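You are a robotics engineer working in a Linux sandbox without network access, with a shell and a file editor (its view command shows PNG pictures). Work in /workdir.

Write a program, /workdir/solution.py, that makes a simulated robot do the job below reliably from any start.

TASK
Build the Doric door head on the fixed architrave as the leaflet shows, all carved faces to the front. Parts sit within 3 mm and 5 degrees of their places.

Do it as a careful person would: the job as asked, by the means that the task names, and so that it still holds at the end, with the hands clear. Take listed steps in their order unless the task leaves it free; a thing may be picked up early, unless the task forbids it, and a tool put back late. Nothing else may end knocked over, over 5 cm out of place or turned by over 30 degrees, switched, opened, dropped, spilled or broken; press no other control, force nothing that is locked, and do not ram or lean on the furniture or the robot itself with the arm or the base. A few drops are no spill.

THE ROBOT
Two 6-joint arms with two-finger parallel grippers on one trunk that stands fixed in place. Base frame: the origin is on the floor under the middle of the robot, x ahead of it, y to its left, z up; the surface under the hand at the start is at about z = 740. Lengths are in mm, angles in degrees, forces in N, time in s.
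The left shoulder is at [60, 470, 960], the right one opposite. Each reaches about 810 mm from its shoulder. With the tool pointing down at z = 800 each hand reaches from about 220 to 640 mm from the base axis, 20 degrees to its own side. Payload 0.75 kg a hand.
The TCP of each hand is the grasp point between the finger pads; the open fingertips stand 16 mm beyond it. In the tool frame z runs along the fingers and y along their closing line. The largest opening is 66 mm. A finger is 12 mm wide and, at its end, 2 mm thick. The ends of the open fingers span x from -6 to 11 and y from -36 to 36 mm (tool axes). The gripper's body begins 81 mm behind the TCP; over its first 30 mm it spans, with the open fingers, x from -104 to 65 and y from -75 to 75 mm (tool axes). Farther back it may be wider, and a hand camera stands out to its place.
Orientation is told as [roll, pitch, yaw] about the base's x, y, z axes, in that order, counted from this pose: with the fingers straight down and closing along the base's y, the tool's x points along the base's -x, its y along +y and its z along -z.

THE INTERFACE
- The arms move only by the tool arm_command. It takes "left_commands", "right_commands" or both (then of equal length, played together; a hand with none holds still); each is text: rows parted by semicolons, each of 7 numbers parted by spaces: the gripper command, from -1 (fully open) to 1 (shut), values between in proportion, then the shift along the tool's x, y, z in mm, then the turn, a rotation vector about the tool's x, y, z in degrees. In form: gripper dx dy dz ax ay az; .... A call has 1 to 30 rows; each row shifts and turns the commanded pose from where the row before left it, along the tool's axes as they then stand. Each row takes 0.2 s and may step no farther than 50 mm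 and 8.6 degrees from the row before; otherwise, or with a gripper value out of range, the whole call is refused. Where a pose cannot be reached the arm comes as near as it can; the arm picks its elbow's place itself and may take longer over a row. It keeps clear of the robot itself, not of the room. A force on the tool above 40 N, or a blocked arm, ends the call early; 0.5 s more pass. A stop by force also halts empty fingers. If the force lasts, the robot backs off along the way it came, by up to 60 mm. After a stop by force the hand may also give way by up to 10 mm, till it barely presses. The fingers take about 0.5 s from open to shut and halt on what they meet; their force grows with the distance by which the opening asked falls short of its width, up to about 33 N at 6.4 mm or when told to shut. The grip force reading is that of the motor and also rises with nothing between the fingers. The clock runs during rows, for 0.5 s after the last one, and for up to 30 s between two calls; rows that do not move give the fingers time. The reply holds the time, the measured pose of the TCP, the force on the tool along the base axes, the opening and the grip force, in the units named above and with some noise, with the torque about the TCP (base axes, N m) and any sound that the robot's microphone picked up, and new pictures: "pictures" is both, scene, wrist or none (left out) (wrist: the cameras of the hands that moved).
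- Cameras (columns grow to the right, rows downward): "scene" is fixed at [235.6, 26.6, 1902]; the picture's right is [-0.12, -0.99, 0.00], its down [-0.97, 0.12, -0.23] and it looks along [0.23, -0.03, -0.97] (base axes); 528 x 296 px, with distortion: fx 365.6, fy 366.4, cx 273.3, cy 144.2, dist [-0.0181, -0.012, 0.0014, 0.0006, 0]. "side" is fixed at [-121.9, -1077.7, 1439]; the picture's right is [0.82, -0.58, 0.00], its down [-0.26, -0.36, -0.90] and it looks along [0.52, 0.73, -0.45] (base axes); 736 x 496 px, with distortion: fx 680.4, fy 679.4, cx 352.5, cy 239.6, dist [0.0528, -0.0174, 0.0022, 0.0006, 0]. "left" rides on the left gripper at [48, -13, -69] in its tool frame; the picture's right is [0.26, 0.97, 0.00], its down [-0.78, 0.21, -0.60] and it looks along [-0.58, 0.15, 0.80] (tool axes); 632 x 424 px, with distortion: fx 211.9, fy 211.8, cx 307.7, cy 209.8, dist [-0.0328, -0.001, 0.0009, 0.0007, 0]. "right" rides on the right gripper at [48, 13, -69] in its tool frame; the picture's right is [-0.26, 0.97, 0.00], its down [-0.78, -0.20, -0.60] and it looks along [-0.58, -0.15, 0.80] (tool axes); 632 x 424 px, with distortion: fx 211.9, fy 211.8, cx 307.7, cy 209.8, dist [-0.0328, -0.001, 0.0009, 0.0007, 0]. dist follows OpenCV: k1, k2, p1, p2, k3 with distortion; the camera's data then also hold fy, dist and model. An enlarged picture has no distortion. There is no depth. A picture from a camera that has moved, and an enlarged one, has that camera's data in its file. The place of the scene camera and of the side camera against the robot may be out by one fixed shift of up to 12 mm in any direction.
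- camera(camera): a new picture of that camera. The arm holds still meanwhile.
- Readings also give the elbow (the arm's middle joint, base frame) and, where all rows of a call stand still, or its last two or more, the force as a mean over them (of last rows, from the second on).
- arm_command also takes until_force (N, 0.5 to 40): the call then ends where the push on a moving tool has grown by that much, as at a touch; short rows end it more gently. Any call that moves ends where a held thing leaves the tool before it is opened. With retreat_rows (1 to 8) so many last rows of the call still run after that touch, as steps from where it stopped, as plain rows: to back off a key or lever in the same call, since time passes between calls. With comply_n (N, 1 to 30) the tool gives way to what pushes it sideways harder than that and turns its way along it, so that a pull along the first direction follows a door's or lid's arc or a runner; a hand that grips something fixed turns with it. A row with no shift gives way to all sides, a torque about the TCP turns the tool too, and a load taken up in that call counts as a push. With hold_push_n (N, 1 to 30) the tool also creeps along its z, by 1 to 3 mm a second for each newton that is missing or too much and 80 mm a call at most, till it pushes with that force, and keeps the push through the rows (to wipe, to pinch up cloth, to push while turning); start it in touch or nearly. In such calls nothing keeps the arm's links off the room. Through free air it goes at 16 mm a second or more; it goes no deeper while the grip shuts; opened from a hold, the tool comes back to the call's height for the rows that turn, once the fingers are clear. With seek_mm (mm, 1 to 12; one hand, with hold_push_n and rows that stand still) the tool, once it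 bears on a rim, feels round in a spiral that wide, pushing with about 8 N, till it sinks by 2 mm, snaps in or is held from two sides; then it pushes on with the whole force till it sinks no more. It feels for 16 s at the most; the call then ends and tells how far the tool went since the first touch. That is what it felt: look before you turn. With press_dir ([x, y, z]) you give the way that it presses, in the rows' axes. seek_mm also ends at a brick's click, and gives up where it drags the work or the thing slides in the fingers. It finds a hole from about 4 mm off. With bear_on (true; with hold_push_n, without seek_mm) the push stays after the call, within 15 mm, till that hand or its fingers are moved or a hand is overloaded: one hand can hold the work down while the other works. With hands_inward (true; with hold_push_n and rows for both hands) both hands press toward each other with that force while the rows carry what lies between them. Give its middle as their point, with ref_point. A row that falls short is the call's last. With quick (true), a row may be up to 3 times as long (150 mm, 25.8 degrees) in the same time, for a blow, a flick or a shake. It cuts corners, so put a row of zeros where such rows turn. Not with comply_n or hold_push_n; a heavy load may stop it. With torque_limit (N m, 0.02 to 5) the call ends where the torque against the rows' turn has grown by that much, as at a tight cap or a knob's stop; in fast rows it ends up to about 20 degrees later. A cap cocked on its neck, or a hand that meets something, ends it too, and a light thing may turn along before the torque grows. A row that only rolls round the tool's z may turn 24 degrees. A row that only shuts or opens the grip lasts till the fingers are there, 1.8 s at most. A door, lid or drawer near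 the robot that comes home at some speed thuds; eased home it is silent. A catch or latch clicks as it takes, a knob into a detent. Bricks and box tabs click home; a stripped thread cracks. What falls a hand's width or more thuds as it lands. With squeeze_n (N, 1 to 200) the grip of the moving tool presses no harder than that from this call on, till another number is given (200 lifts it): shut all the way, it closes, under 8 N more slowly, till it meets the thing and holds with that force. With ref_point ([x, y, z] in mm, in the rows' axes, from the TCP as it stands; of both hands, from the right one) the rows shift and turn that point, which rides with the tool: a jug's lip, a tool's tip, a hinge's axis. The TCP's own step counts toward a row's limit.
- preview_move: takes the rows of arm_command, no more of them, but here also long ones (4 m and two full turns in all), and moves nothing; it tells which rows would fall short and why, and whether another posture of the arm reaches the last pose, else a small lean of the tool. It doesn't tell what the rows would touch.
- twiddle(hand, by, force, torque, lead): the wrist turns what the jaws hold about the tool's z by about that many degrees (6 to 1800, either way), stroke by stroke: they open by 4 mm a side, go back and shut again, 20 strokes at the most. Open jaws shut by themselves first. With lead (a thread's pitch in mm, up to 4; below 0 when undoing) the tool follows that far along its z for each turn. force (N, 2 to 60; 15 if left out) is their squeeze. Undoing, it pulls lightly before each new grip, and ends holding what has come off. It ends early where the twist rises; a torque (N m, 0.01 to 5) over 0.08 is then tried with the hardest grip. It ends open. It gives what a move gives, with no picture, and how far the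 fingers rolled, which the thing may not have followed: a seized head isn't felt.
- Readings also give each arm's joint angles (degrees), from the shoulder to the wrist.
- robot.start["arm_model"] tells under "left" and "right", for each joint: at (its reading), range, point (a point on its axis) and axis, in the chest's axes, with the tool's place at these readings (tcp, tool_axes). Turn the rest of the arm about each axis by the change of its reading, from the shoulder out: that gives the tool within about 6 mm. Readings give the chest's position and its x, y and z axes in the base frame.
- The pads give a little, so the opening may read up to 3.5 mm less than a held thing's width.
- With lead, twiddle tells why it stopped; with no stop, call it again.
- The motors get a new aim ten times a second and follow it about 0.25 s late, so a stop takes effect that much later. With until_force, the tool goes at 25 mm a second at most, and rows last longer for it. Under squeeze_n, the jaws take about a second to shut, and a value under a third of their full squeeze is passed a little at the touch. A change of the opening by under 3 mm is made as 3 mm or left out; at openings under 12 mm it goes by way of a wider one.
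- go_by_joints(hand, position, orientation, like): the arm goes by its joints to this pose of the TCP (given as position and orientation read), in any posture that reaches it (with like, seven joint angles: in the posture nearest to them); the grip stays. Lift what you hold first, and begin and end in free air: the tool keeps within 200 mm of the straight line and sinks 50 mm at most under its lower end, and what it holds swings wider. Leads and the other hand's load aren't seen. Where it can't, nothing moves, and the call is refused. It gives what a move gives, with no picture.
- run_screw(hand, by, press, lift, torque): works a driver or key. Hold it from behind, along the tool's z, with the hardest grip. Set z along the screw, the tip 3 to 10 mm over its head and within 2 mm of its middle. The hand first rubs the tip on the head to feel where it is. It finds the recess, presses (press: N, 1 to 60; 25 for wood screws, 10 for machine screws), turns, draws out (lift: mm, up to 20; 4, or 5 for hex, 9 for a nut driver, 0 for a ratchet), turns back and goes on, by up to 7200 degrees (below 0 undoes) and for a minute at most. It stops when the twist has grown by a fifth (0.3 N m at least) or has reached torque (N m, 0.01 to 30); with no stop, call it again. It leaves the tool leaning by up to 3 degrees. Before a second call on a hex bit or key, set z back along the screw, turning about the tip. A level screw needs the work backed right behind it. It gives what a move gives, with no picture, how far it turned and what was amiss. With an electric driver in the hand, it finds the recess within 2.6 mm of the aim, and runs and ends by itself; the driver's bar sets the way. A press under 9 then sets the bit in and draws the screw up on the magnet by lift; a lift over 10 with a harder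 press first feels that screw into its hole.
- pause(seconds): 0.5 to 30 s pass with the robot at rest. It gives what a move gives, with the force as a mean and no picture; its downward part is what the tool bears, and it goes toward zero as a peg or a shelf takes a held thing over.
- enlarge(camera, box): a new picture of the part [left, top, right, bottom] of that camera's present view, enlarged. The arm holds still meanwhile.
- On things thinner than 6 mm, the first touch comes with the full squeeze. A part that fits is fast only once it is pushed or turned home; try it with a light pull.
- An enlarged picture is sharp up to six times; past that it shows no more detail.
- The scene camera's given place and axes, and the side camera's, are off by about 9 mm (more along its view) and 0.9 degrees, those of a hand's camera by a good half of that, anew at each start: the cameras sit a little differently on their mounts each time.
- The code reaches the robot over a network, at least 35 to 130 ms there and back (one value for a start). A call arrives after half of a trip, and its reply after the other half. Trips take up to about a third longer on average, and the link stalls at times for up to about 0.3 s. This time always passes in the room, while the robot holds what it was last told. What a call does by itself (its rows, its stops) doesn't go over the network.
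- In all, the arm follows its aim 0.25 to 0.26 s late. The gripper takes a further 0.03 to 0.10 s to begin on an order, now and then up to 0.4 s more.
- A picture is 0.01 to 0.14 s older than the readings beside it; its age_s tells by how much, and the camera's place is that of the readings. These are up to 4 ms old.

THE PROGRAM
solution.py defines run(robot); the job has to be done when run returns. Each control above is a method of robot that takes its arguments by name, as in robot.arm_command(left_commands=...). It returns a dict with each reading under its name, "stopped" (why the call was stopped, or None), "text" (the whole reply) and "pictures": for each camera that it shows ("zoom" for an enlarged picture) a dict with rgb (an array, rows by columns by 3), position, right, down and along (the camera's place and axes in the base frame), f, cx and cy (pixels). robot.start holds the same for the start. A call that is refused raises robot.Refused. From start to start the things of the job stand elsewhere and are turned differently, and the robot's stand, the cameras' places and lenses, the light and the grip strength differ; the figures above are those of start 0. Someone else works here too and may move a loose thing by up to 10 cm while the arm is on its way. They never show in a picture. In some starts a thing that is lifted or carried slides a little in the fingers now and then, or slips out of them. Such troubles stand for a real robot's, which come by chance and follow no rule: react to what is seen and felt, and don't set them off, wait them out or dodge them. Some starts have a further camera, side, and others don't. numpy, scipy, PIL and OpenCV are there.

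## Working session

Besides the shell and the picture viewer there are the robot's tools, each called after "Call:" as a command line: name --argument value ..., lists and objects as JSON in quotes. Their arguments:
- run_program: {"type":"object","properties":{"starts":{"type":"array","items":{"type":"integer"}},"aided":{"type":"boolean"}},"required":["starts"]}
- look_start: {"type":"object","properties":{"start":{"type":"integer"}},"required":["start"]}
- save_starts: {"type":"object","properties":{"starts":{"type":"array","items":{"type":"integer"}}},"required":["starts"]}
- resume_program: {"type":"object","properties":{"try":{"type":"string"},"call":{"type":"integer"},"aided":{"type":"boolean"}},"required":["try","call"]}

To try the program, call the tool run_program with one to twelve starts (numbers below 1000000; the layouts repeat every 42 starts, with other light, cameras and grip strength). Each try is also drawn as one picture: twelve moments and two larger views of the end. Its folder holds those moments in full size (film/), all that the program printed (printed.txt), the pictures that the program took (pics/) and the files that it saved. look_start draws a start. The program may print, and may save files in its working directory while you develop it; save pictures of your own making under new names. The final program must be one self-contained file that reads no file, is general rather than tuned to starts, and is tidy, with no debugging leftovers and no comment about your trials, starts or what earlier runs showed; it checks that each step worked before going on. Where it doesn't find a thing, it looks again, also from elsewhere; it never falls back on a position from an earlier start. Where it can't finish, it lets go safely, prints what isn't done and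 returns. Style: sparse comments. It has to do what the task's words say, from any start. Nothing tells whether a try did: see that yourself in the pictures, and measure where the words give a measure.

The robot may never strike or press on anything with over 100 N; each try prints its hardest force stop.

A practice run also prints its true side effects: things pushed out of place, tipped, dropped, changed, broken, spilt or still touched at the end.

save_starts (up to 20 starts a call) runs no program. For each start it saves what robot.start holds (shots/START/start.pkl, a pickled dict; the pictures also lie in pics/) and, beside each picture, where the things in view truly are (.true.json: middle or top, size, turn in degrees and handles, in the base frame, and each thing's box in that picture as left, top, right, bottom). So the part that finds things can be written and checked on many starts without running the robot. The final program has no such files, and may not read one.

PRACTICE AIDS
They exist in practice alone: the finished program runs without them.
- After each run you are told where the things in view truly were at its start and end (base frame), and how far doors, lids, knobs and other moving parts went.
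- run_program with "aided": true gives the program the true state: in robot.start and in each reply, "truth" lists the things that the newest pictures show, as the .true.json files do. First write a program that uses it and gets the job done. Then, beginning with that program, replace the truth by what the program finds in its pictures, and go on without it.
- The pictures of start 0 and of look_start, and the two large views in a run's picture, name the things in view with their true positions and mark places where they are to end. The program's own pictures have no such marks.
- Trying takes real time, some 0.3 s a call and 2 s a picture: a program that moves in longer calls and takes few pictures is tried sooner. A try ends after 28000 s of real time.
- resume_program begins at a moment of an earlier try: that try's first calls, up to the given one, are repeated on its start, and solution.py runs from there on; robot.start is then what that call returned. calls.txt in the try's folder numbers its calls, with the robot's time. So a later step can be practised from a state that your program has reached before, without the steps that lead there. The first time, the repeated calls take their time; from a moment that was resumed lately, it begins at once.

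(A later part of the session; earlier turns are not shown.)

```bash
cd /workdir; cat src/overhead.py src/planning.py
```

```text
from arms import *


# ---------------------------------------------------------------- the view from above

FAR_X, LEFT_Y, DEPTH = 1040, 700, 900


def overhead(robot, fix):
    """Enlarged scene pictures, stitched into a view straight down with one pixel to the millimetre."""
    data = robot.camera(camera='scene')['pictures']['scene']
    wide = Picture(data)
    C = fix @ wide.given
    x, y, height = C[:3, 3] - TABLE_Z * UP
    axes = np.array([[0, -1, 0], [-1, 0, 0], [0, 0, -1.0]])
    K = np.array([[height, 0, LEFT_Y - y], [0, height, FAR_X - x], [0, 0, 1]])
    spots = np.array(list(product(range(200, 961, 20), range(-580, 581, 20), (TABLE_Z, TABLE_Z + 80))))
    uv = wide.project(apply(inv(C), spots))
    uv = uv[wide.inside(uv, 0)]
    tile, first = wide.size / 4, uv.min(0)
    views = [data]
    for cell in np.unique((uv - first) // (0.93 * tile), axis=0):
        corner = np.clip(first + 0.93 * tile * cell - 2, 0, wide.size - tile).astype(int)
        views.append(robot.enlarge(camera='scene', box=[*corner.tolist(), *(corner + tile).astype(int).tolist()])['pictures']['zoom'])
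    rgb = np.zeros((DEPTH, 2 * LEFT_Y, 3), np.uint8)
    for v in views:
        k = np.array([[v['f'], 0, v['cx']], [0, v.get('fy', v['f']), v['cy']], [0, 0, 1]])
        warp = K @ axes @ (fix @ camera_pose(v))[:3, :3] @ np.linalg.inv(k)
        layer = cv2.warpPerspective(v['rgb'], warp, rgb.shape[1::-1], flags=cv2.INTER_CUBIC, borderMode=cv2.BORDER_REPLICATE)
        covers = cv2.warpPerspective(v['rgb'][..., 0] | 1, warp, rgb.shape[1::-1], flags=cv2.INTER_NEAREST) > 0
        gain = np.median((rgb[covers][::50] + 1.0) / (layer[covers][::50] + 1.0), 0) if v is not data and covers.any() else 0.8
        rgb[covers] = np.clip(layer[covers] * gain, 1, 255)
    return Picture(dict(rgb=rgb, f=height, cx=K[0, 2], cy=K[1, 2], position=C[:3, 3], right=axes[0], down=axes[1], along=axes[2]))


RESTS = [np.eye(3), rx(90), rx(-90), rx(180), ry(90), ry(-90)]
TINTS = dict(leaflet=(0.06, 0.9), architrave=(0.08, 0.36), corona=(0.08, 0.3), band=(0.08, 0.3), crown=(0.3, 0.9),
             triglyph=(0.28, 0.9), panel=(0.07, 0.29), dentil=(0.24, 0.62))
LYING = spread((15, 15, 0.2), (0.2, 0.2, 15))


def laid(shape, R, spot):
    """The pose of a part turned by R that rests with its middle over a spot."""
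    p = spot - R @ shape.middle
    p[2] = spot[2] - (shape.corners @ R[2]).min()
    return pose(R, p)


class TopView:
    """Finds parts in the view from above by their tint and outline; it works at half size."""

    def __init__(self, pic, C):
        self.pic, self.C = pic, C
        self.red = cv2.resize(pic.red - np.median(pic.red[150:750, 200:1200]), None, fx=0.5, fy=0.5, interpolation=cv2.INTER_AREA)
        green = ((np.abs(self.red) < 0.055) & (pic.rgb[::2, ::2, 1] > 0)).astype('u1')
        _, labels, stats, _ = cv2.connectedComponentsWithStats(cv2.morphologyEx(green, cv2.MORPH_OPEN, np.ones((9, 9))))
        table = cv2.minAreaRect(hull2(np.argwhere(labels == 1 + stats[1:, 4].argmax())[:, ::-1]))
        self.spare = cv2.fillConvexPoly(np.zeros(green.shape, 'f4'), hull2(cv2.boxPoints(table)), 1)
        self.known = []

    def silhouette(self, body):
        uv = [(self.pic.project(apply(inv(self.C) @ body.T, piece)) - 0.5) / 2 for piece in body.shape.pieces]
        corner = np.floor(np.vstack(uv).min(0)).astype(int) - 3
        mask = np.zeros((np.ceil(np.vstack(uv).max(0)).astype(int) + 4 - corner)[::-1], 'u1')
        for points in uv:
            cv2.fillConvexPoly(mask, hull2(8 * (points - corner)), 1, shift=3)
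        return mask, corner

    def claim(self, body):
        mask, corner = self.silhouette(body)
        self.spare *= 1 - cv2.warpAffine(cv2.dilate(mask, np.ones((3, 3))), np.c_[np.eye(2), corner], self.spare.shape[::-1])
        self.known.append(body)

    def tint(self, kind):
        lo, hi = TINTS[kind]
        return np.clip(np.minimum(self.red - lo, hi - self.red) / 0.03, -1, 1) * self.spare

    def slide(self, body, tint, reach):
        """The best place for a body within `reach` mm, and how well its silhouette suits there."""
        mask, corner = self.silhouette(body)
        ring = cv2.dilate(mask, np.ones((5, 5))) - mask
        pattern, r = (mask / mask.sum() - 0.6 * ring / ring.sum()).astype('f4'), int(reach / 2)
        window = cv2.warpAffine(tint, np.c_[np.eye(2), r - corner], (mask.shape[1] + 2 * r, mask.shape[0] + 2 * r))
        _, score, _, (u, v) = cv2.minMaxLoc(cv2.matchTemplate(window, pattern, cv2.TM_CCORR))
        scale = 2 * (self.C[2, 3] - body.middle[2]) / self.pic.f[0]
        return score / 1.6, body.moved(at(scale * (r - v), scale * (r - u)) @ body.T)

    def refine(self, body, tint):
        if body.kind == 'leaflet':
            return self.slide(body, tint, 6)
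        fit = Fit([self.pic], self.C, None, [body], {body: (body.T, LYING)}, self.known, (4, 3, 2, 1.2, 0.8, 0.8), 200)
        body = body.moved(fit.T[body])
        return max(self.slide(body, tint, 3)[0], 0) * fit.score, body

    def explain(self, kind, blob, tint, rests):
        """The pose of that kind of part that suits a blob best."""
        shape = SHAPES[kind]
        depth = cv2.distanceTransform(blob.astype('u1'), cv2.DIST_L2, 3)
        core = np.argwhere(depth > 0.75 * depth.max())
        v, u = core[norm(core - core.mean(0)).argmin()]
        ray = unit(self.C[:3, :3] @ np.r_[(vec(2 * u, 2 * v) - self.pic.c) / self.pic.f, 1])
        spot = self.C[:3, 3] + ray * (TABLE_Z + shape.middle[2] - self.C[2, 3]) / ray[2]
        spot[2], size = TABLE_Z, norm(shape.hi - shape.lo)
        yaws = np.arange(-105, -74, 1.5) if kind in ('leaflet', 'architrave') else np.arange(0, 360, 2.5 if size > 200 else 12)
        tried = [self.slide(Body(kind, laid(shape, rz(yaw) @ R, spot)), tint, min(0.5 * size, 120)) for R in rests for yaw in yaws]
        tried.sort(key=lambda t: -t[0])
        picked = []
        for score, body in tried:
            if score > max(0.2, tried[0][0] - 0.2) and all(apart(body.T, other.T)[1] > 28 for other in picked):
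                picked.append(body)
        results = [self.refine(self.slide(body, tint, 10)[1], tint) for body in picked[:4 + 4 * len(rests)]]
        return max(((score * (1 if body.T[2, 2] > 0.9 else 0.9), body) for score, body in results), default=(0, None), key=lambda r: r[0])

    def find(self, kind, count, tumbled=False):
        """Up to `count` parts of a kind among what is not yet claimed."""
        sizes = np.sort(SHAPES[kind].hi - SHAPES[kind].lo)
        rests = RESTS[:1 if not tumbled else 4 if sizes[2] > 200 else 6]
        found, results = [], {}
        while len(found) < count:
            tint = self.tint(kind)
            _, labels, stats, _ = cv2.connectedComponentsWithStats(cv2.morphologyEx((tint > 0).astype('u1'), cv2.MORPH_OPEN, np.ones((4, 4))))
            blobs = {tuple(s): labels == i for i, s in enumerate(stats) if i and 4 * s[4] > 0.3 * sizes[0] * sizes[2 if sizes[2] > 200 else 1]}
            results = {key: results.get(key) or self.explain(kind, blob, tint, rests) for key, blob in blobs.items()}
            score, body = max(results.values(), default=(0, None), key=lambda r: r[0])
            if score < 0.1:
                break
            note('  found', kind, score, body.middle, rotvec(body.T[:3, :3]))  #D
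            self.claim(body)
            found.append(body)
            results = {key: r for key, r in results.items() if r[1] is None or norm(r[1].middle - body.middle) > 2 * sizes[2]}
        return found
from overhead import *


# ---------------------------------------------------------------- room for the hand

def lattice(xs, ys, zs):
    return np.array(list(product(xs, ys, zs)), float)


def finger_points():
    points = []
    for z in (16, 12, 8, 3, -3, -10, -18, -27, -36, -45, -58):
        s = min((16 - z) / 60, 1)
        xs = np.linspace(-4 - 24 * s, 10 + 18 * s, 3 + int(4 * s))
        points += [(x, 0, z) for x in xs] + [(x, 2 + 24 * s, z) for x in xs[::2]]
    return np.array(points)


FINGER = finger_points()
PALM = np.vstack([lattice(np.linspace(-36, 30, 6), np.linspace(-78, 78, 12), [-69]), lattice([-36, 30], np.linspace(-78, 78, 9), [-102]),
                  lattice([35, 48, 62], [-27, -13, 0, 13, 27], [-68, -80, -93]),
                  lattice(np.linspace(-119, -59, 5), [-24, -8, 8, 24], [-87, -137]), lattice([-119], [-24, 0, 24], [-112]),
                  *(np.c_[circle(0, 0, 42, 10), np.full(10, z)] for z in (-125, -160, -200, -240))])


def hand_points(opening):
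    one = FINGER + (0, opening / 2, 0)
    return np.vstack([one, one * (1, -1, 1), PALM])


class Obstacles:
    """Upright boxes over the footprints of things; all that lies under a top counts as solid."""

    def __init__(self, bodies, fixtures=()):
        rows = []
        for corners in [apply(b.T, piece) for b in bodies for piece in b.shape.pieces] + list(fixtures):
            (x, y), (a, b), turn = cv2.minAreaRect(corners[:, :2].astype('f4'))
            rows.append((x, y, a / 2, b / 2, np.cos(turn * RAD), np.sin(turn * RAD), corners[:, 2].max()))
        self.boxes = np.array(rows, 'f4').reshape(-1, 7)

    def plus(self, bodies):
        more = Obstacles(bodies)
        more.boxes = np.vstack([self.boxes, more.boxes])
        return more

    def clearance(self, P, most=30.0):
        """The least distance of each set of points (..., n, 3) from the boxes."""
        flat = P.reshape(-1, 3).astype('f4')
        best = np.full(len(flat), most, 'f4')
        lo, hi = flat.min(0) - most, flat.max(0) + most
        for x, y, a, b, c, s, top in self.boxes:
            wx, wy = abs(c) * a + abs(s) * b, abs(s) * a + abs(c) * b
            if top > lo[2] and x + wx > lo[0] and x - wx < hi[0] and y + wy > lo[1] and y - wy < hi[1]:
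                i = np.flatnonzero(flat[:, 2] < top + most)
                dx, dy, dz = flat[i, 0] - x, flat[i, 1] - y, flat[i, 2] - top
                d = np.array([np.abs(c * dx + s * dy) - a, np.abs(c * dy - s * dx) - b, dz])
                best[i] = np.minimum(best[i], np.sqrt((np.maximum(d, 0) ** 2).sum(0)) + np.minimum(d.max(0), 0))
        return best.reshape(P.shape[:-1]).min(-1)


# ---------------------------------------------------------------- grasps

def pinches(axis, width, centres, risk, angles, play=6.0):
    """Grasps that close along an axis of a part, with the pads at the centres, turned about that axis by the angles."""
    e, start = np.eye(3)[axis], -UP if axis < 2 else vec(0, 1, 0)
    rows = []
    for centre, angle, flip in product(centres, angles, (1, -1)):
        z = rot(angle * e) @ start
        T = pose(np.array([np.cross(flip * e, z), flip * e, z]).T, centre) @ at(*-PAD)
        rows.append((T, width, min(width + 2 * play, Arm.OPEN), risk))
    return rows


class Grasps:
    """Tool poses in a part's frame, each with the width held, the opening to come with, and its risk."""

    def __init__(self, *groups):
        self.T, self.width, self.opening, self.risk = (np.array(c, float) for c in zip(*sum(groups, [])))
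        self.points = np.array([apply(T, hand_points(opening)) for T, opening in zip(self.T, self.opening)], 'f4')

    def distrust(self, g):
        self.risk += 1.5 * np.exp(-(norm(self.points[:, ::25] - self.points[g, ::25]).mean(1) / 25) ** 2)

    def costs(self, arm, T, obstacles, lift=0.0, least=1.1):
        """How awkward each grasp is for a part at T that is also to be held `lift` mm higher."""
        tools = T @ self.T
        q = np.array([arm.joints(raised(tools, h)) for h in (0, lift)])
        i = np.flatnonzero(arm.chain.allows(q).all(0) & (tools[:, 2, 2] < -0.2))
        cost = np.full(len(tools), np.inf)
        i = i[(self.points[i] @ T[2, :3]).min(1) + T[2, 3] > TABLE_Z + least + 0.7]
        if len(i):
            P, q = apply(T, self.points[i]), q[:, i]
            split = 2 * len(FINGER)
            room = np.minimum(obstacles.clearance(P[:, :split], 10), 0.6 * obstacles.clearance(P[:, split:], 16))
            strain = (np.maximum(55 - q[..., 2].min(0), 0) / 12) ** 2 + np.maximum(25 - q[..., 4].min(0), 0) / 6
            strain += np.maximum(np.abs(q[0, :, 5]) - 110, 0) / 60 + np.maximum(np.abs(q[0, :, 3]) - 90, 0) / 30
            cost[i] = np.where(room > least, self.risk[i] + strain + 1.5 * (1 + tools[i, 2, 2]) + 5 / np.maximum(room, 1), np.inf)
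        return cost


def held_as(arm):
    return Grasps([(inv(arm.hold), arm.gap, arm.release, 0)])


ROUND, TILTS = np.arange(0, 360, 10), np.arange(-60, 61, 5)
GRASPS = dict(
    triglyph=Grasps(pinches(0, 52, [(0, -7, 53), (0, 7, 53)], 0.3, ROUND), pinches(0, 52, [(0, 0, 33)], 0.6, ROUND),
                    pinches(1, 40, [(0, 0, 53), (0, 0, 33)], 0.3, ROUND), pinches(1, 40, [(-15, 0, 53), (15, 0, 53)], 0.6, TILTS)),
    panel=Grasps(pinches(1, 28.1, [(x, 3.05, 57.5) for x in (-23, 23)], 0.6, TILTS),
                 pinches(1, 33, [(0, 0.6, 50), (0, 0.6, 32.5)], 1.0, ROUND),
                 pinches(0, 61.1, [(0, -15.8, 52)], 1.5, np.arange(40, 76, 5)),
                 pinches(0, 61.1, [(0, 15, 32.5), (0, -15.8, 32.5)], 3.0, ROUND)),
    dentil=Grasps(pinches(0, 28, [(0, -13, 15)], 0, np.arange(-60, 66, 5), 5), pinches(0, 28, [(0, -4, 11)], 0.7, ROUND, 5),
                  pinches(1, 27.5, [(0, -4.05, 15), (0, -4.05, 11)], 0.7, ROUND, 5),
                  pinches(2, 22.3, [(0, -7, 11.15), (0, -3, 11.15)], 0.7, ROUND, 5)))


def board_grasps(kind, width, z):
    """For one hand near the middle, and for two at the ends, where the cameras had best look past the ends."""
    half = SHAPES[kind].hi[0]
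    GRASPS[kind] = Grasps(*(pinches(1, width, [(x, 0, z)], (x / 20) ** 2, TILTS) for x in range(-45, 46, 15)))
    ends = Grasps(pinches(1, width, [(s * (half - d), 0, z) for s in (-1, 1) for d in (20, 35, 50)], 0, TILTS))
    ends.risk += np.maximum(half + 50 - np.abs(apply(ends.T, vec(48, 0, -69)[None])[:, 0, 0]), 0) / 15
    return ends


BOARDS = dict(band=board_grasps('band', 42, 26), corona=board_grasps('corona', 58, 13.5), crown=board_grasps('crown', 57.3, 20))


# ---------------------------------------------------------------- paths

def ease(t):
    t = np.clip(t, 0, 1)
    return t * t * (3 - 2 * t)


def lifted(arm, T, by):
    """The tool so much higher, and drawn in as far as its reach then demands."""
    wrist = T[:3, 3] - T[:3, 2] * Chain.HAND - apply(arm.base(), arm.chain.shoulder)
    out = np.sqrt(max(max(norm(wrist), 585) ** 2 - (wrist[2] + by) ** 2, 1))
    return at(*wrist[:2] * min(out / norm(wrist[:2]) - 1, 0), by) @ T


STEPS = np.linspace(0, 1, 41)
ACROSS, ARCH = ease((STEPS - 0.12) / 0.76), ease(STEPS / 0.3) * ease((1 - STEPS) / 0.3)
HEIGHTS = (0, 15, 30, 50, 75, 100, 130, 165, 200)


def timed(arms, tools, P, obstacles, top_step=44):
    """Joint paths through the tool poses, slow at both ends; None unless they are in reach and keep the points P clear."""
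    q = np.array([arm.joints(T) for arm, T in zip(arms, tools)])
    jumps = np.abs(np.diff(q, axis=1)).max((0, 2))
    if jumps.max() > 25 or not arms[0].chain.allows(q[:, 4:-4], 8).all():
        return None
    room = np.minimum(obstacles.clearance(P), P[..., 2].min(1) - TABLE_Z)
    gone = [norm(P - P[i]).mean(1) for i in (0, -1)]
    if (room < np.minimum(20, np.minimum(room[0] + 0.15 * gone[0], room[-1] + 0.15 * gone[1]) - 2)).any():
        return None
    pace = np.maximum(norm(np.diff(P, axis=0)).max(1) / np.minimum(12 + 0.4 * np.minimum(*gone)[1:], top_step), jumps / 10)
    clock = np.r_[0, np.cumsum(pace + 1e-6)]
    ticks = np.linspace(0, clock[-1], int(clock[-1]) + 2)[1:]
    return {arm: list(np.array([np.interp(ticks, clock, joint) for joint in path.T]).T) for arm, path in zip(arms, q)}


def route(arm, start, end, obstacles, points, level=False):
    """A joint path that rises as little as it needs to keep the points (tool frame) clear; None if there is none."""
    by_joints = [arm.tool(start + k * (end - start)) for k in ACROSS]
    upright = [pose(blend(by_joints[0], by_joints[-1], k)[:3, :3], T[:3, 3]) for k, T in zip(ACROSS, by_joints)]
    for plain, height in product([upright, by_joints][not level:], HEIGHTS):
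        tools = np.array([lifted(arm, T, height * h) for T, h in zip(plain, ARCH)])
        paths = timed([arm], [tools], apply(tools, points), obstacles)
        if paths:
            return paths[arm]
    return None


def shared_route(arms, goal, obstacles):
    """The same for a board that both hands hold."""
    body = arms[0].held
    points = np.vstack([body.shape.P[::12]] + [apply(inv(arm.hold), hand_points(arm.gap)) for arm in arms])
    starts = [arm.tool() @ arm.hold for arm in arms]
    lead = np.abs(goal[2, 3] - starts[0][2, 3]) * (ease(STEPS / 0.5) - ACROSS)[::1 if goal[2, 3] > starts[0][2, 3] else -1]
    for height in HEIGHTS:
        poses = [np.array([raised(blend(T, goal, k), h) for k, h in zip(ACROSS, lead + height * ARCH)]) for T in starts]
        paths = timed(arms, [T @ inv(arm.hold) for arm, T in zip(arms, poses)], apply(poses[0], points), obstacles, 20)
        if paths:
            return paths
    return None
```

```bash
cd /workdir; cat src/world.py
```

```text
from planning import *


# ---------------------------------------------------------------- what stands where

COUNTS = dict(triglyph=4, panel=3, band=1, dentil=8, corona=1, crown=1)
ENTRY = dict(triglyph=12.0, panel=FRIEZE_H, band=12.0, dentil=BAND_H - SLOT_Z, corona=9.0, crown=9.0)
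HALF_TURN = pose(rz(180))
TWO_FACED = ('triglyph', 'corona', 'crown')


class World(Arms):
    """The poses of all things, kept up to date from the scene camera and the hands' cameras."""

    def __init__(self, robot):
        super().__init__(robot)
        self.fix, self.frame, self.bodies, self.sight = np.eye(4), None, [], None

    def parts(self, kind):
        return [b for b in self.bodies if b.kind == kind]

    def seated(self, kind, index=0):
        return next((b for b in self.parts(kind) if b.seat == index), None)

    def seat_pose(self, kind, index=0, ideal=False):
        def under(other, k=0):
            body = None if ideal else self.seated(other, k)
            return body.T if body else self.seat_pose(other, k, True)

        if kind == 'triglyph':
            return self.frame.T @ at(TENONS[index], 0, FRIEZE_Z)
        if kind == 'panel':
            a, b = (apply(inv(self.frame.T) @ under('triglyph', index + k), vec(x, 0, 0)) for k, x in ((0, 22), (1, -22)))
            return self.frame.T @ pose(rz((b - a)[1] / (b - a)[0] / RAD), np.r_[(a + b)[:2] / 2, FRIEZE_Z])
        if kind == 'band':
            return self.frame.T @ at(0, BAND_Y, FRIEZE_Z + FRIEZE_H)
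        if kind == 'dentil':
            return under('band') @ at(SLOTS[index], -21.4, SLOT_Z)
        return under('band') @ at(0, CORONA_Y, BAND_H) if kind == 'corona' else under('corona') @ at(0, CROWN_Y, CORONA_H)

    def obstacles(self, arms, without=None):
        fixtures = [apply(self.both[0].base(), box(-200, 188, -700, 700, 0, 836))]
        for arm in self.both:
            (x, y, _), side = arm.chain.shoulder, arm.side
            fixtures.append(apply(arm.base(), box(x - 100, x + 100, y - 100, y + 100, 0, 1020)))
            if arm not in arms:
                fixtures.append(apply(arm.base(), box(x - 100, x + 85, 120 * side, y, 0, 1350)))
        return Obstacles([b for b in self.bodies if b is not without and all(b is not arm.held for arm in arms)], fixtures)

    def first_survey(self):
        pic = overhead(self.robot, self.fix)
        C = pic.given
        for again in (False, True):
            view = TopView(pic, C)
            found = [b for kind in TINTS for b in view.find(kind, COUNTS.get(kind, 1))]
            parts = [b for b in found if b.kind != 'leaflet']
            if len(parts) < 5 or not any(b.kind == 'architrave' for b in parts):
                raise Setback('the architrave and its parts are not to be seen')
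            priors = {b: (b.T, spread((80, 80, 0.2), (0.2, 0.2, 80))) for b in parts}
            fit = Fit([pic], C, (pic.given, spread((6, 6, 16), 0.7)), parts, priors, (), (6, 5, 4, 3, 2, 1.5, 1, 0.8)[4 * again:], 150)
            C = fit.C
            note('scene', offset(C, pic.given, C[:3, 3]), fit.score)  #D
        self.fix, self.bodies = C @ inv(pic.given) @ self.fix, found
        self.frame = self.parts('architrave')[0]
        for b in parts:
            b.T = laid(b.shape, rz(rotvec(fit.T[b][:3, :3])[2]), np.r_[apply(fit.T[b], b.shape.middle)[:2], TABLE_Z])
        for b in parts:
            self.tell_front(b, pic, C)
        keep('survey', pic, C, found)  #D

    def survey(self):
        """Finds the loose parts anew that are no longer where they were."""
        pic = overhead(self.robot, self.fix)
        view = TopView(pic, pic.given)
        for b in self.bodies:
            if b.seat is not None or b.kind not in COUNTS:
                view.claim(b)
        for b in [b for kind in TINTS if kind in COUNTS for b in self.parts(kind) if b.seat is None]:
            score, now = view.refine(b, view.tint(b.kind))
            mm, deg = apart(b.T, now.T)
            note('  still', b.kind, score, mm, deg)  #D
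            if score > 0.25 and mm < 6 and deg < 10:
                b.T = now.T if mm > 1.5 or deg > 2 else b.T
                view.claim(b)
            else:
                self.bodies.remove(b)
        for kind in TINTS:
            for b in view.find(kind, COUNTS.get(kind, 1) - len(self.parts(kind)), kind in COUNTS):
                self.bodies.append(b)
                self.tell_front(b, pic, pic.given)
        keep('survey', pic, pic.given, self.bodies)  #D

    def tell_front(self, body, pic, C):
        """A carved face is taken to look towards the robot until pictures tell otherwise."""
        if body.kind == 'crown':
            view = TopView(pic, C)
            ways = [view.slide(body.moved(T), view.tint('crown'), 4)[0] for T in (body.T, body.T @ HALF_TURN)]
            body.T, body.facing = body.T @ HALF_TURN if ways[1] > ways[0] else body.T, 400 * abs(ways[1] - ways[0])
            note('   facing crown', ways)  #D
        elif body.kind in TWO_FACED:
            if body.T[:2, 1] @ body.T[:2, 3] < 0:
                body.T = body.T @ HALF_TURN
            body.facing = 4.0
            self.refit(body, [pic], C, [b for b in self.bodies if b is not body], spread((3, 3, 0.1), (0.1, 0.1, 3)))

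    def all_in_place(self):
        """Whether the scene camera shows no bare table where a loose part should lie."""
        pic = Picture(self.robot.camera(camera='scene')['pictures']['scene'])

        def redness(P):
            uv = pic.project(apply(inv(self.fix @ pic.given), P))
            return sample(pic.red, uv[None])[0][pic.inside(uv)]

        table = np.percentile(redness(lattice(range(240, 800, 20), range(-500, 500, 20), [TABLE_Z])), 30)
        for b in self.bodies:
            if b.seat is None and b.kind in COUNTS:
                reach = max(b.shape.hi[0] - 40, 0)
                red = redness(apply(b.T, b.shape.middle + np.outer((-1.15, 0, 1.15), (reach, 0, 0)))) - table
                if (red < 0.06).any():
                    note('MOVED', b.kind, b.middle, 100 * red)  #D
                    return False
        return True

    def refit(self, body, pics, C, others, cov, shifts=(), sigmas=(3, 2, 1.3, 0.8)):
        """Fits one body anew, also turned round if its faces can be mistaken; tells how well it then fits."""
        def fitted(T, starts):
            guesses = [body.moved(S) for S in starts]
            fits = [Fit(pics, C, None, [g], {g: (T, cov)}, others, sigmas) for g in guesses]
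            return max(fits, key=lambda f: f.support)

        fit = fitted(body.T, [body.T] + [nudge(body.T, d, body.middle) for d in shifts])
        T = fit.bodies[0].T
        if body.kind in TWO_FACED and body.facing < 30 and fit.score > 0.15:
            other = fitted(T @ HALF_TURN, [T @ HALF_TURN])
            body.facing += fit.support - other.support
            note('   facing', body.kind, fit.support, other.support, body.facing)  #D
            if body.facing < 0:
                fit, body.facing = other, -body.facing
        note('  refit', body.kind, fit.score, int(sum(fit.count.values())), offset(fit.bodies[0].T, body.T, body.middle))  #D
        if fit.score > 0.2:
            body.T = fit.bodies[0].T
        return fit

    def look(self, arm, focus=None, skip=None):
        """Corrects the arm's calibration by the things that its camera sees; `focus` points get an enlarged picture."""
        pics = [Picture(self.robot.camera(camera=arm.name)['pictures'][arm.name])]
        wide = pics[0]
        arm.q = arm.chain.joints(wide.given @ inv(arm.lens))
        C, doubt, _ = arm.expect(arm.q)
        if focus is not None:
            uv = np.clip(wide.project(apply(inv(C), focus)), 0, wide.size)
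            size = np.round(wide.size * max(((np.ptp(uv, axis=0) + 30) / wide.size).max(), 0.3))
            corner = np.clip(np.round((uv.min(0) + uv.max(0) - size) / 2), 0, wide.size - size)
            if size[0] < 0.8 * wide.size[0]:
                pics.append(Picture(self.robot.enlarge(camera=arm.name, box=np.r_[corner, corner + size].astype(int).tolist())['pictures']['zoom']))
        if arm.held:
            arm.held.T = arm.tool() @ arm.hold
        marks = [b for b in self.bodies if b.kind != 'leaflet' and b is not skip and all(b is not a.held for a in self.both)]
        others = [b for b in self.bodies if b not in marks] + [f for a in self.both for f in fingers(a.tool(), a.gap)]
        priors = {b: (b.T, spread((0.9, 0.9, 0.1), (0.2, 0.2, 1.0))) if b.seat is None else
                  (self.seat_pose(b.kind, b.seat, True), spread((0.3, 0.3, 0.15), 0.3 if b.kind not in BOARDS else (0.05, 0.2, 0.08)))
                  for b in marks if b is not self.frame}
        d = np.sqrt(np.diag(doubt))
        blur = wide.f[0] * np.hypot(d[:3].max() / 250, d[3:].max() * RAD)
        starts = [C]
        if blur > 2.5:
            starts += rough_poses(wide, C, marks, others, 2.2 * blur + 6, d[3:].max() * vec(-1.6, -0.8, 0, 0.8, 1.6), d[:3].max() * vec(-1.2, 0, 1.2))
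        sigmas = (5, 4, 3, 2.2, 1.5, 1) if blur > 2.5 else (2.5, 1.6, 1.0, 0.8)
        fit = max((Fit([wide], start, (C, doubt), marks, priors, others, sigmas, 150) for start in starts), key=lambda f: f.support)
        if len(pics) > 1 or blur > 2.5:
            fit = Fit(pics, fit.C, (C, doubt), marks, priors, others, (2, 1.4, 1.0, 0.8), 300)
        good = fit.score > 0.25 and fit.support > 5
        note('  look', arm.name[0], 'blur', blur, 'score', fit.score, int(sum(fit.count.values())), offset(fit.C, C, C[:3, 3]),
             [b.kind[0] + '%.0f' % (100 * fit.scores[b]) for b in marks if fit.count[b] > 30 and fit.scores[b] < 0.25])  #D
        if good:
            arm.learn(arm.q, fit.C, fit.cov[:6, :6])
            for b in marks:
                if b.seat is not None and fit.count[b] > 100:
                    b.T = fit.T[b]
        self.sight = pics, arm.tool() @ arm.mount()
        keep('look', pics, self.sight[1], self.bodies, arm)  #D
        return good

    def inspect(self, body, cov, shifts=()):
        """Fits a body to the pictures of the last look; tells how well it fits."""
        others = [b for b in self.bodies if b is not body] + [f for a in self.both for f in fingers(a.tool(), a.gap)]
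        pics, C = self.sight
        fit = self.refit(body, pics[:1], C, others, cov, shifts)
        if len(pics) > 1 and fit.score > 0.2:
            fit = self.refit(body, pics, C, others, cov, (), (2, 1.4, 1.0, 0.8))
        keep('inspect', pics, C, [body], others)  #D
        return fit.score

    def miss(self, body, index, spot=(0, 0, 0)):
        """How far, against what is allowed, the last look shows a spot of a part from its seat."""
        seat, entry = self.seat_pose(body.kind, index), ENTRY[body.kind]
        body.T = seat
        score = self.inspect(body, spread(2, 2), [vec(0, 0, h, 0, 0, 0) for h in np.arange(3, entry + 3, 4)])
        e = offset(body.T, seat, apply(seat, vec(*spot)))
        note('  MISS', body.kind, index, score, e)  #D
        return max(norm(e[:3]) / 2.2, norm(e[3:]) / 4) if score > 0.25 else np.inf
```

```bash
cd /workdir; cat src/handling.py src/job.py
```

```text
from world import *


# ---------------------------------------------------------------- moving, picking and placing

class Hands(World):
    def travel(self, arm, goal, level=False, team=()):
        for other in self.both:
            if other is not arm and other not in team and not other.parked:
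                self.park(other)
        self.take_aim(arm)
        points = hand_points(max(arm.gap, arm.opening))
        if arm.held:
            shape = arm.held.shape
            points = np.vstack([points, apply(arm.hold, shape.P[::len(shape.P) // 250])])
        obstacles, end = self.obstacles([arm, *team]), arm.joints(goal)
        via = np.r_[-40 * arm.side, 5, 90, 0, 70, (arm.q[5] + end[5]) / 2]
        for stations in ([arm.q, end], [arm.q, via, end]):
            legs = [route(arm, a, b, obstacles, points, level) for a, b in zip(stations, stations[1:])]
            if all(legs):
                arm.parked = False
                return self.follow({arm: sum(legs, [])}, 2)
        raise Setback('there is no way for the %s hand' % arm.name)

    def park(self, arm):
        self.travel(arm, arm.tool(vec(-90 * arm.side, -20, 135, 0, 65, 0)), team=self.both)
        arm.parked = True

    def rise(self, arms, by):
        n = int(by / 10) + 1
        self.follow({arm: [arm.joints(lifted(arm, arm.tool(), by * (i + 1) / n)) for i in range(n)] for arm in arms}, 2)

    def calibrate(self, arm):
        """Looks at the architrave from the postures that are still the least certain."""
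        marks = apply(self.frame.T, self.frame.shape.P[::100])
        lens = Picture(self.robot.start['pictures'][arm.name])
        views = []
        for (x, y), (lean, tilt), roll in product(((440, 230), (520, 150), (400, 80), (470, 330)),
                                                  ((0, 5), (0, 40), (-45, 35), (45, 35)), range(0, 360, 40)):
            heading = np.arctan2(y * arm.side - arm.chain.shoulder[1], x - arm.chain.shoulder[0]) / RAD
            T = pose(rz(heading + lean) @ ry(-tilt) @ rz(roll - lean) @ DOWN, (x, y * arm.side, 915))
            q, Q = arm.joints(T), apply(inv(T @ arm.lens), marks)
            in_view = (lens.inside(lens.project(Q), 40) & (Q[:, 2] > 50)).mean()
            if arm.chain.allows(q, -12) and apply(T, PALM)[:, 2].min() > 880 and in_view > 0.45:
                views.append(q)
        good = 0
        for _ in range(12):
            doubts = [np.linalg.slogdet(arm.expect(q)[1])[1] for q in views]
            q = views.pop(int(np.argmax(doubts) if good else np.argmin([norm(v[3:] - (0, 70, 0)) for v in views])))
            self.travel(arm, arm.tool(q))
            good += self.look(arm)
            if good == 6:
                return note('calib', arm.x[:18])  #R return
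        raise Setback('the %s hand cannot find its bearings' % arm.name)

    def watch(self, arm, spot, rank=0):
        """Brings a hand's camera in front of a spot and looks at it over the fingers."""
        obstacles, views = self.obstacles([arm]), []
        for heading, dip, distance in product(range(-60, 61, 20), (20, 30, 45, 60, 80), (200, 260)):
            R = rz(heading) @ ry(dip - 100) @ DOWN
            T = pose(R, spot - distance * (rz(heading) @ ry(dip))[:, 0] - R @ arm.lens[:3, 3])
            P = apply(T, hand_points(arm.OPEN))
            if arm.chain.allows(arm.joints(T), -8) and min(obstacles.clearance(P), P[:, 2].min() - TABLE_Z) > 25:
                views.append((abs(heading) / 2 + dip + distance / 6, T))
        views.sort(key=lambda v: v[0])
        if not views:
            raise Setback('the %s hand has no view' % arm.name)
        self.travel(arm, views[7 * rank % len(views)][1])

    def overlap(self, body, tool):
        """How far the fingers reach below the top of a body."""
        near = apply(body.T, body.shape.P[::7])
        near = near[norm(near - tool[:3, 3]) < 70]
        return near[:, 2].max(initial=TABLE_Z) - apply(tool, FINGER)[:, 2].min()

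    def pick(self, body, grasps, chosen):
        """Takes a part by a grasp for each hand; False if a close look shows it turned otherwise than planned for."""
        arms, goals, planned = list(chosen), {}, body.T
        note('PICK', body.kind, body.middle, [(a.name[0], g, grasps.width[g], apply(grasps.T[g], PAD), (body.T @ grasps.T[g])[:3, 2]) for a, g in chosen.items()])  #D
        flat = np.abs(body.T[2, :3]).max() > 0.999 and apply(body.T, body.shape.corners)[:, 2].min() < TABLE_Z + 3
        for arm, g in chosen.items():
            goal = body.T @ grasps.T[g]
            arm.opening = grasps.opening[g]
            self.travel(arm, lifted(arm, goal, max(self.overlap(body, goal) + 20, 40)), team=list(goals))
            self.look(arm, skip=body)
            if self.inspect(body, spread((4, 4, 0.5), (0.4, 0.4, 4)) if flat else spread(4, 6)) < 0.27:
                raise Setback('the %s is not where it was' % body.kind)
            if apart(planned, body.T)[1] > 12:
                return False
            goals[arm] = body.T @ grasps.T[g]
        play = min(grasps.opening[g] - grasps.width[g] for g in chosen.values()) / 2
        slack = (2, min(0.35 * play, 1.5), 1.8)
        if play < 4.5:
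            above = {arm: raised(T, self.overlap(body, T) + 5) for arm, T in goals.items()}
            self.glide(above)
            self.settle(above, (3, slack[1], 3), 1.0)
        self.glide(goals, 8)
        if self.settle(goals, slack, 1.2, tries=3) > 3:
            raise Setback('the hand does not get to the %s' % body.kind)
        tools = {arm: arm.tool() for arm in arms}
        self.grip({arm: 0 for arm in arms})
        note('  gaps', [a.gap for a in arms])  #D
        if any(not -5 < arm.gap - grasps.width[g] < 4 for arm, g in chosen.items()):
            self.grip({arm: grasps.opening[g] for arm, g in chosen.items()})
            raise Setback('the %s was missed' % body.kind)
        for arm, g in chosen.items():
            miss = inv(tools[arm]) @ goals[arm]
            arm.held, arm.release = body, grasps.opening[g]
            arm.hold = pose(ry(rotvec(miss[:3, :3])[1]), miss[:3, 3] * (1, 0, 1)) @ inv(grasps.T[g])
        body.seat = None
        self.lift_clear(arms)
        return True

    def lift_clear(self, arms):
        body, obstacles = arms[0].held, self.obstacles(arms)
        P = apply(body.T, body.shape.P[::9])
        self.rise(arms, next((h for h in range(30, 90, 10) if obstacles.clearance(P + (h - 8) * UP) > 4), 90))

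    def check_hold(self, arm, focus=None):
        """Looks, and measures anew how the part sits in the fingers."""
        self.look(arm, focus)
        body, R = arm.held, np.kron(np.eye(2), arm.tool()[:3, :3])
        held, pad = body.T, apply(arm.tool(), PAD)
        lever = np.eye(6)
        lever[:3, 3:] = np.cross(np.eye(3), body.middle - pad).T * RAD
        cov = lever @ R @ spread((2.5, 0.6, 2.5), (1.5, 4, 1.5)) @ R.T @ lever.T
        if self.inspect(body, cov) < 0.33:
            body.T = held
            slides = [R @ vec(x, 0, z, 0, turn, 0) for x, z, turn in product((-6, 0, 6), (-4, 0, 4, 8), (-20, -10, 0, 10, 20))]
            if self.inspect(body, 9 * cov, [offset(nudge(held, d, pad), held, body.middle) for d in slides]) < 0.25:
                body.T = held
                raise Setback('the %s is not seen in the hand' % body.kind)
        arm.hold = inv(arm.tool()) @ body.T

    def carry(self, arms, T):
        if len(arms) == 1:
            return self.travel(arms[0], lifted(arms[0], T @ inv(arms[0].hold), 4), level=True)
        paths = shared_route(arms, raised(T, 4), self.obstacles(arms))
        if not paths:
            raise Setback('there is no way for the %s' % arms[0].held.kind)
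        self.follow(paths, 2)

    def let_go(self, arms):
        body = arms[0].held
        for arm in arms:
            arm.held, arm.bias, arm.heading = None, np.zeros(6), np.zeros(6)
        self.send({arm: [arm.q + arm.sag(arm.q)] for arm in arms}, 0)
        self.grip({arm: arm.release for arm in arms})
        self.rise(arms, max(max(self.overlap(body, arm.tool()) for arm in arms), 0) + 14)

    def put_down(self, arms, T):
        body = arms[0].held
        note('PUT', body.kind, T[:3, 3], rotvec(T[:3, :3]))  #D
        self.carry(arms, raised(T, 22))
        for arm in arms:
            self.check_hold(arm)
        for height, step in ((6, 12), (-3, 3)):
            self.glide({arm: raised(T, height) @ inv(arm.hold) for arm in arms}, step)
        T = laid(body.shape, T[:3, :3], np.r_[body.middle[:2], TABLE_Z])
        self.let_go(arms)
        body.T = T
        self.look(arms[0], skip=body)
        if self.inspect(body, spread((4, 4, 0.5), (0.4, 0.4, 4))) < 0.27:
            raise Setback('the %s did not stay where it was put' % body.kind)

    def insert(self, arms, index, stop):
        """Lowers the held part from over its seat until it is `stop` mm short of it, and lets go."""
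        body = arms[0].held
        entry = ENTRY[body.kind]
        # each hand steers the point of the underside that is nearest to it
        spots = {arm: vec(np.clip(apply(inv(arm.hold), PAD)[0], -160, 160) * (len(arms) > 1), 0, 0) for arm in arms}

        def goals(height):
            return {arm: raised(self.seat_pose(body.kind, index), height) @ inv(arm.hold) for arm in arms}

        def points():
            return {arm: apply(arm.hold, spots[arm]) for arm in arms}

        def errors():
            return {arm: offset(T, arm.tool(), apply(arm.tool(), points()[arm])) for arm, T in goals(0).items()}

        def measure():
            for arm in arms:
                P = body.shape.P[(body.shape.P[:, 2] < 23) & (np.abs(body.shape.P[:, 0] - spots[arm][0]) < 70)]
                over = raised(self.seat_pose(body.kind, index), entry - 12)
                self.check_hold(arm, np.vstack([apply(arm.tool() @ arm.hold, P), apply(over, P)]))

        def feel():
            """Presses lightly and steers while the part bears on the rim."""
            for push in (None, 1, 1, 1.5, 1.5, 1.5, 0):
                paths = {}
                for arm, e in errors().items():
                    note('   feel', arm.name[0], e + (0, 0, entry, 0, 0, 0))  #D
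                    if -e[2] > entry - 2.5:
                        e[:3] = *(e[:2] * (1 if push is None else 1.5)), e[2] + entry - 4 if push is None else -push
                        change = arm.correction(e, apply(arm.tool(), points()[arm]), np.diag(1 / vec(0.2, 0.2, 0.6, 0.5, 0.5, 0.5)))
                        paths[arm] = [arm.q + change / 2, arm.q + change]
                if not paths or push == 0:
                    return not paths
                self.follow(paths)

        def rub(radius):
            ring = [at(*(rz(45 * k)[:2, 0] * radius * min(k, 16 - k, 3) / 3), -1) for k in range(1, 17)]
            self.follow({arm: [arm.joints(D @ arm.tool()) for D in ring] for arm in arms}, learn=0)
            note('   rub', [e + (0, 0, entry, 0, 0, 0) for e in errors().values()])  #D
            return all(-e[2] < entry - 2.5 for e in errors().values())

        note('INSERT', body.kind, index, stop)  #D
        measure()
        for attempt in range(4):
            for arm in arms:
                if np.isinf(held_as(arm).costs(arm, raised(self.seat_pose(body.kind, index), stop + 3), self.obstacles(arms), least=-0.5)[0]):
                    raise Setback('the %s cannot be seated as it is held' % body.kind)
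            self.glide(goals(entry + 5), 6)
            self.settle(goals(entry + 5), (1, 1, 3), 1.0, np.eye(3), points(), 2)
            measure()
            self.settle(goals(entry + 4), (0.5, 0.5, 2.5), 0.7, np.eye(3), points(), 3)
            if feel() or rub(2 + 0.7 * attempt):
                break
            for arm in arms:
                arm.bias = np.zeros(6)
            self.rise(arms, 8)
        else:
            raise Setback('the %s does not go in' % body.kind)
        for extra in (3, 6, 10, 14):
            self.glide(goals(stop - extra + 3 * (stop > 0)), 5, learn=0)
            note('   down', list(errors().values()))  #D
            if all(-e[2] < stop + (3 if stop else 1.2) for e in errors().values()):
                break
            if extra > 3:
                rub(1.5)
        self.let_go(arms)
        misses = []
        for arm in arms:
            self.look(arm, skip=body)
            misses.append(self.miss(body, index, spots[arm]))
        if max(misses) > 1:
            raise Setback('the %s is not seated' % body.kind)
        body.seat = index
from handling import *
from scipy.optimize import linear_sum_assignment


# ---------------------------------------------------------------- the job

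class Job(Hands):
    REGRASP = 7.0

    def costs_at(self, body, T, obstacles, lift=40, grasps=None):
        room = obstacles.plus([body.moved(T)])
        return np.array([(grasps or GRASPS[body.kind]).costs(arm, T, room, lift) for arm in self.both])

    def seat_costs(self, body, index):
        """Per arm and grasp: the cost of seating a part, and how far short of the seat it must be let go."""
        stops = vec(0, 12, 22, 32, 42) if body.kind == 'panel' else vec(0)
        seat, obstacles = self.seat_pose(body.kind, index), self.obstacles(self.both, body)
        costs = np.array([self.costs_at(body, raised(seat, stop), obstacles, ENTRY[body.kind] + 12 - stop) + stop / 25 for stop in stops])
        return costs.min(0), stops[costs.argmin(0)]

    def stands(self, body, rests, obstacles):
        """Poses in which a part could be put down on a free spot of the table."""
        for R, x, y, yaw in product(rests, (275, 350, 430), (-260, -130, 0, 130, 260), range(0, 360, 30)):
            T = laid(body.shape, rz(yaw) @ R, vec(x, y, TABLE_Z))
            if obstacles.clearance(apply(T, body.shape.P[::40])) > 22:
                yield T

    def detour(self, body, start, finish):
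        """The cheapest first grasp and stand from which the part can be seated after one or two regrasps."""
        obstacles = self.obstacles(self.both, body)
        poses, costs = [], []
        for rests in (RESTS[:1], RESTS[1:]):
            more = list(self.stands(body, rests, obstacles))
            poses, costs = poses + more, costs + [self.costs_at(body, T, obstacles) for T in more]
            table, onward = np.array(costs), finish
            for _ in range(2):
                by_stand = table + (table + onward).min((1, 2), keepdims=True) + self.REGRASP
                onward = by_stand.min(0)
                if np.isfinite((start + onward).min()):
                    side, g = np.unravel_index((start + onward).argmin(), start.shape)
                    return (start + onward).min(), side, g, poses[by_stand[:, side, g].argmin()]
        return np.inf, None, None, None

    def advance(self, kind):
        """Seats one more part of a kind, or brings it nearer to that."""
        loose = [b for b in self.parts(kind) if b.seat is None]
        seats = [i for i in range(COUNTS[kind]) if not self.seated(kind, i)]
        starts = [self.costs_at(b, b.T, self.obstacles(self.both, b)) for b in loose]
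        ends = [self.seat_costs(loose[0], i) for i in seats]
        direct = np.array([[(start + end).min() for end, _ in ends] for start in starts])
        ease_of = np.array([start.min() for start in starts])
        staged = np.minimum(ease_of, 50)[:, None] + [min(end.min(), 50) for end, _ in ends] + self.REGRASP + 5
        pairs = zip(*linear_sum_assignment(np.minimum(direct, staged)))
        i, j = min(pairs, key=lambda p: min(direct[p], staged[p]) - ends[p[1]][0].min())
        body, (end, stops), stand = loose[i], ends[j], None
        side, g = np.unravel_index((starts[i] + end).argmin(), end.shape)
        if direct[i, j] > staged[i, j] - 3:
            cost, *choice = self.detour(body, starts[i], end)
            if cost < direct[i, j]:
                side, g, stand = choice
            elif np.isinf(direct[i, j]):
                raise Setback('no grasp is found for a %s' % kind)
        note('PLAN', kind, seats[j], direct[i, j], staged[i, j], starts[i][side, g], end[side, g], stand is not None)  #D
        if stand is None:
            self.move(body, GRASPS[kind], {self.both[side]: g}, seat=seats[j], stop=stops[side, g])
        else:
            self.move(body, GRASPS[kind], {self.both[side]: g}, stand)

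    def advance_board(self, kind):
        """Seats a board with both hands, or lays it down with one where both can take it."""
        body, ends = self.parts(kind)[0], BOARDS[kind]
        obstacles, seat = self.obstacles(self.both, body), self.seat_pose(kind)
        finish = self.costs_at(body, seat, obstacles, ENTRY[kind] + 16, ends)
        costs = finish + self.costs_at(body, body.T, obstacles, 40, ends)
        note('PLAN', kind, costs.min(1), finish.min(1))  #D
        if (costs.min(1) < finish.min(1) + 8).all():
            return self.move(body, ends, dict(zip(self.both, costs.argmin(1))), seat=0)
        start, plans = self.costs_at(body, body.T, obstacles), []
        for x, y in product(range(255, 440, 15), range(-90, 91, 45)):
            T = laid(body.shape, self.frame.T[:3, :3], vec(x, seat[1, 3] + y, TABLE_Z))
            room = obstacles.clearance(apply(T, body.shape.P[::20]))
            if room > 10:
                one = start + self.costs_at(body, T, obstacles)
                two = (finish + self.costs_at(body, T, obstacles, 40, ends)).min(1).sum()
                plans.append((one.min() + two + 30 / room + abs(y) / 100, *np.unravel_index(one.argmin(), one.shape), T))
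        cost, side, g, stand = min(plans, key=lambda p: p[0], default=(np.inf, 0, 0, 0))
        if np.isinf(cost):
            raise Setback('no grasp is found for the %s' % kind)
        self.move(body, GRASPS[kind], {self.both[side]: g}, stand)

    def move(self, body, grasps, chosen, stand=None, seat=None, stop=0):
        arms = list(chosen)
        try:
            if not self.pick(body, grasps, chosen):
                return
            for arm in arms:
                self.check_hold(arm)
            if stand is not None:
                return self.put_down(arms, stand)
            self.carry(arms, raised(self.seat_pose(body.kind, seat), ENTRY[body.kind] + 13))
            self.insert(arms, seat, stop)
        except Setback:
            for g in chosen.values():
                grasps.distrust(g)
            raise

    def set_aside(self, arms):
        """Puts what the hands hold down on a free spot."""
        body = arms[0].held
        self.lift_clear(arms)
        obstacles, grasps = self.obstacles(arms), [held_as(arm) for arm in arms]
        rest = max(RESTS, key=lambda R: R[2] @ body.T[2, :3])
        options = [(sum(g.costs(arm, T, obstacles, 30, 0)[0] for arm, g in zip(arms, grasps)) + apart(T, body.T)[1] / 30, T)
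                   for T in self.stands(body, [rest], obstacles)]
        cost, T = min(options, key=lambda o: o[0], default=(np.inf, None))
        if np.isinf(cost):
            raise Setback('there is no place for the %s' % body.kind)
        self.put_down(arms, T)

    def clear_hands(self):
        holders = [arm for arm in self.both if arm.held]
        if holders and all(arm.gap > 12 for arm in holders):
            self.set_aside(holders)
        for arm in self.both:
            arm.held = None
            if not arm.parked:
                arm.bias = np.zeros(6)
                self.grip({arm: max(arm.opening, arm.gap + 8)})
                self.rise([arm], 60)
        for arm in self.both:
            if not arm.parked:
                self.park(arm)

    def audit(self):
        """Looks at the seated parts from the front."""
        for arm in self.both:
            parts = [b for b in self.bodies if b.seat is not None and arm.side * (b.middle[1] - self.frame.T[1, 3]) > -40]
            spot = apply(self.frame.T, vec(-110 * arm.side, -20, 120))
            self.watch(arm, spot)
            self.look(arm, apply(self.frame.T, lattice((0, -220 * arm.side), (-40,), (50, 200))))
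            for b in parts:
                self.miss(b, b.seat, (-160 * arm.side * (b.kind in BOARDS), 0, 0))

    def step(self):
        """Does the next thing that is to be done; False when nothing is left."""
        kind = next((k for k, n in COUNTS.items() if not all(self.seated(k, i) for i in range(n))), None)
        if kind is None:
            return False
        if not self.all_in_place():
            raise Setback('a part has been moved')
        if not any(b.seat is None for b in self.parts(kind)):
            raise Setback('a %s is missing' % kind)
        self.advance_board(kind) if kind in BOARDS else self.advance(kind)
        return True
```

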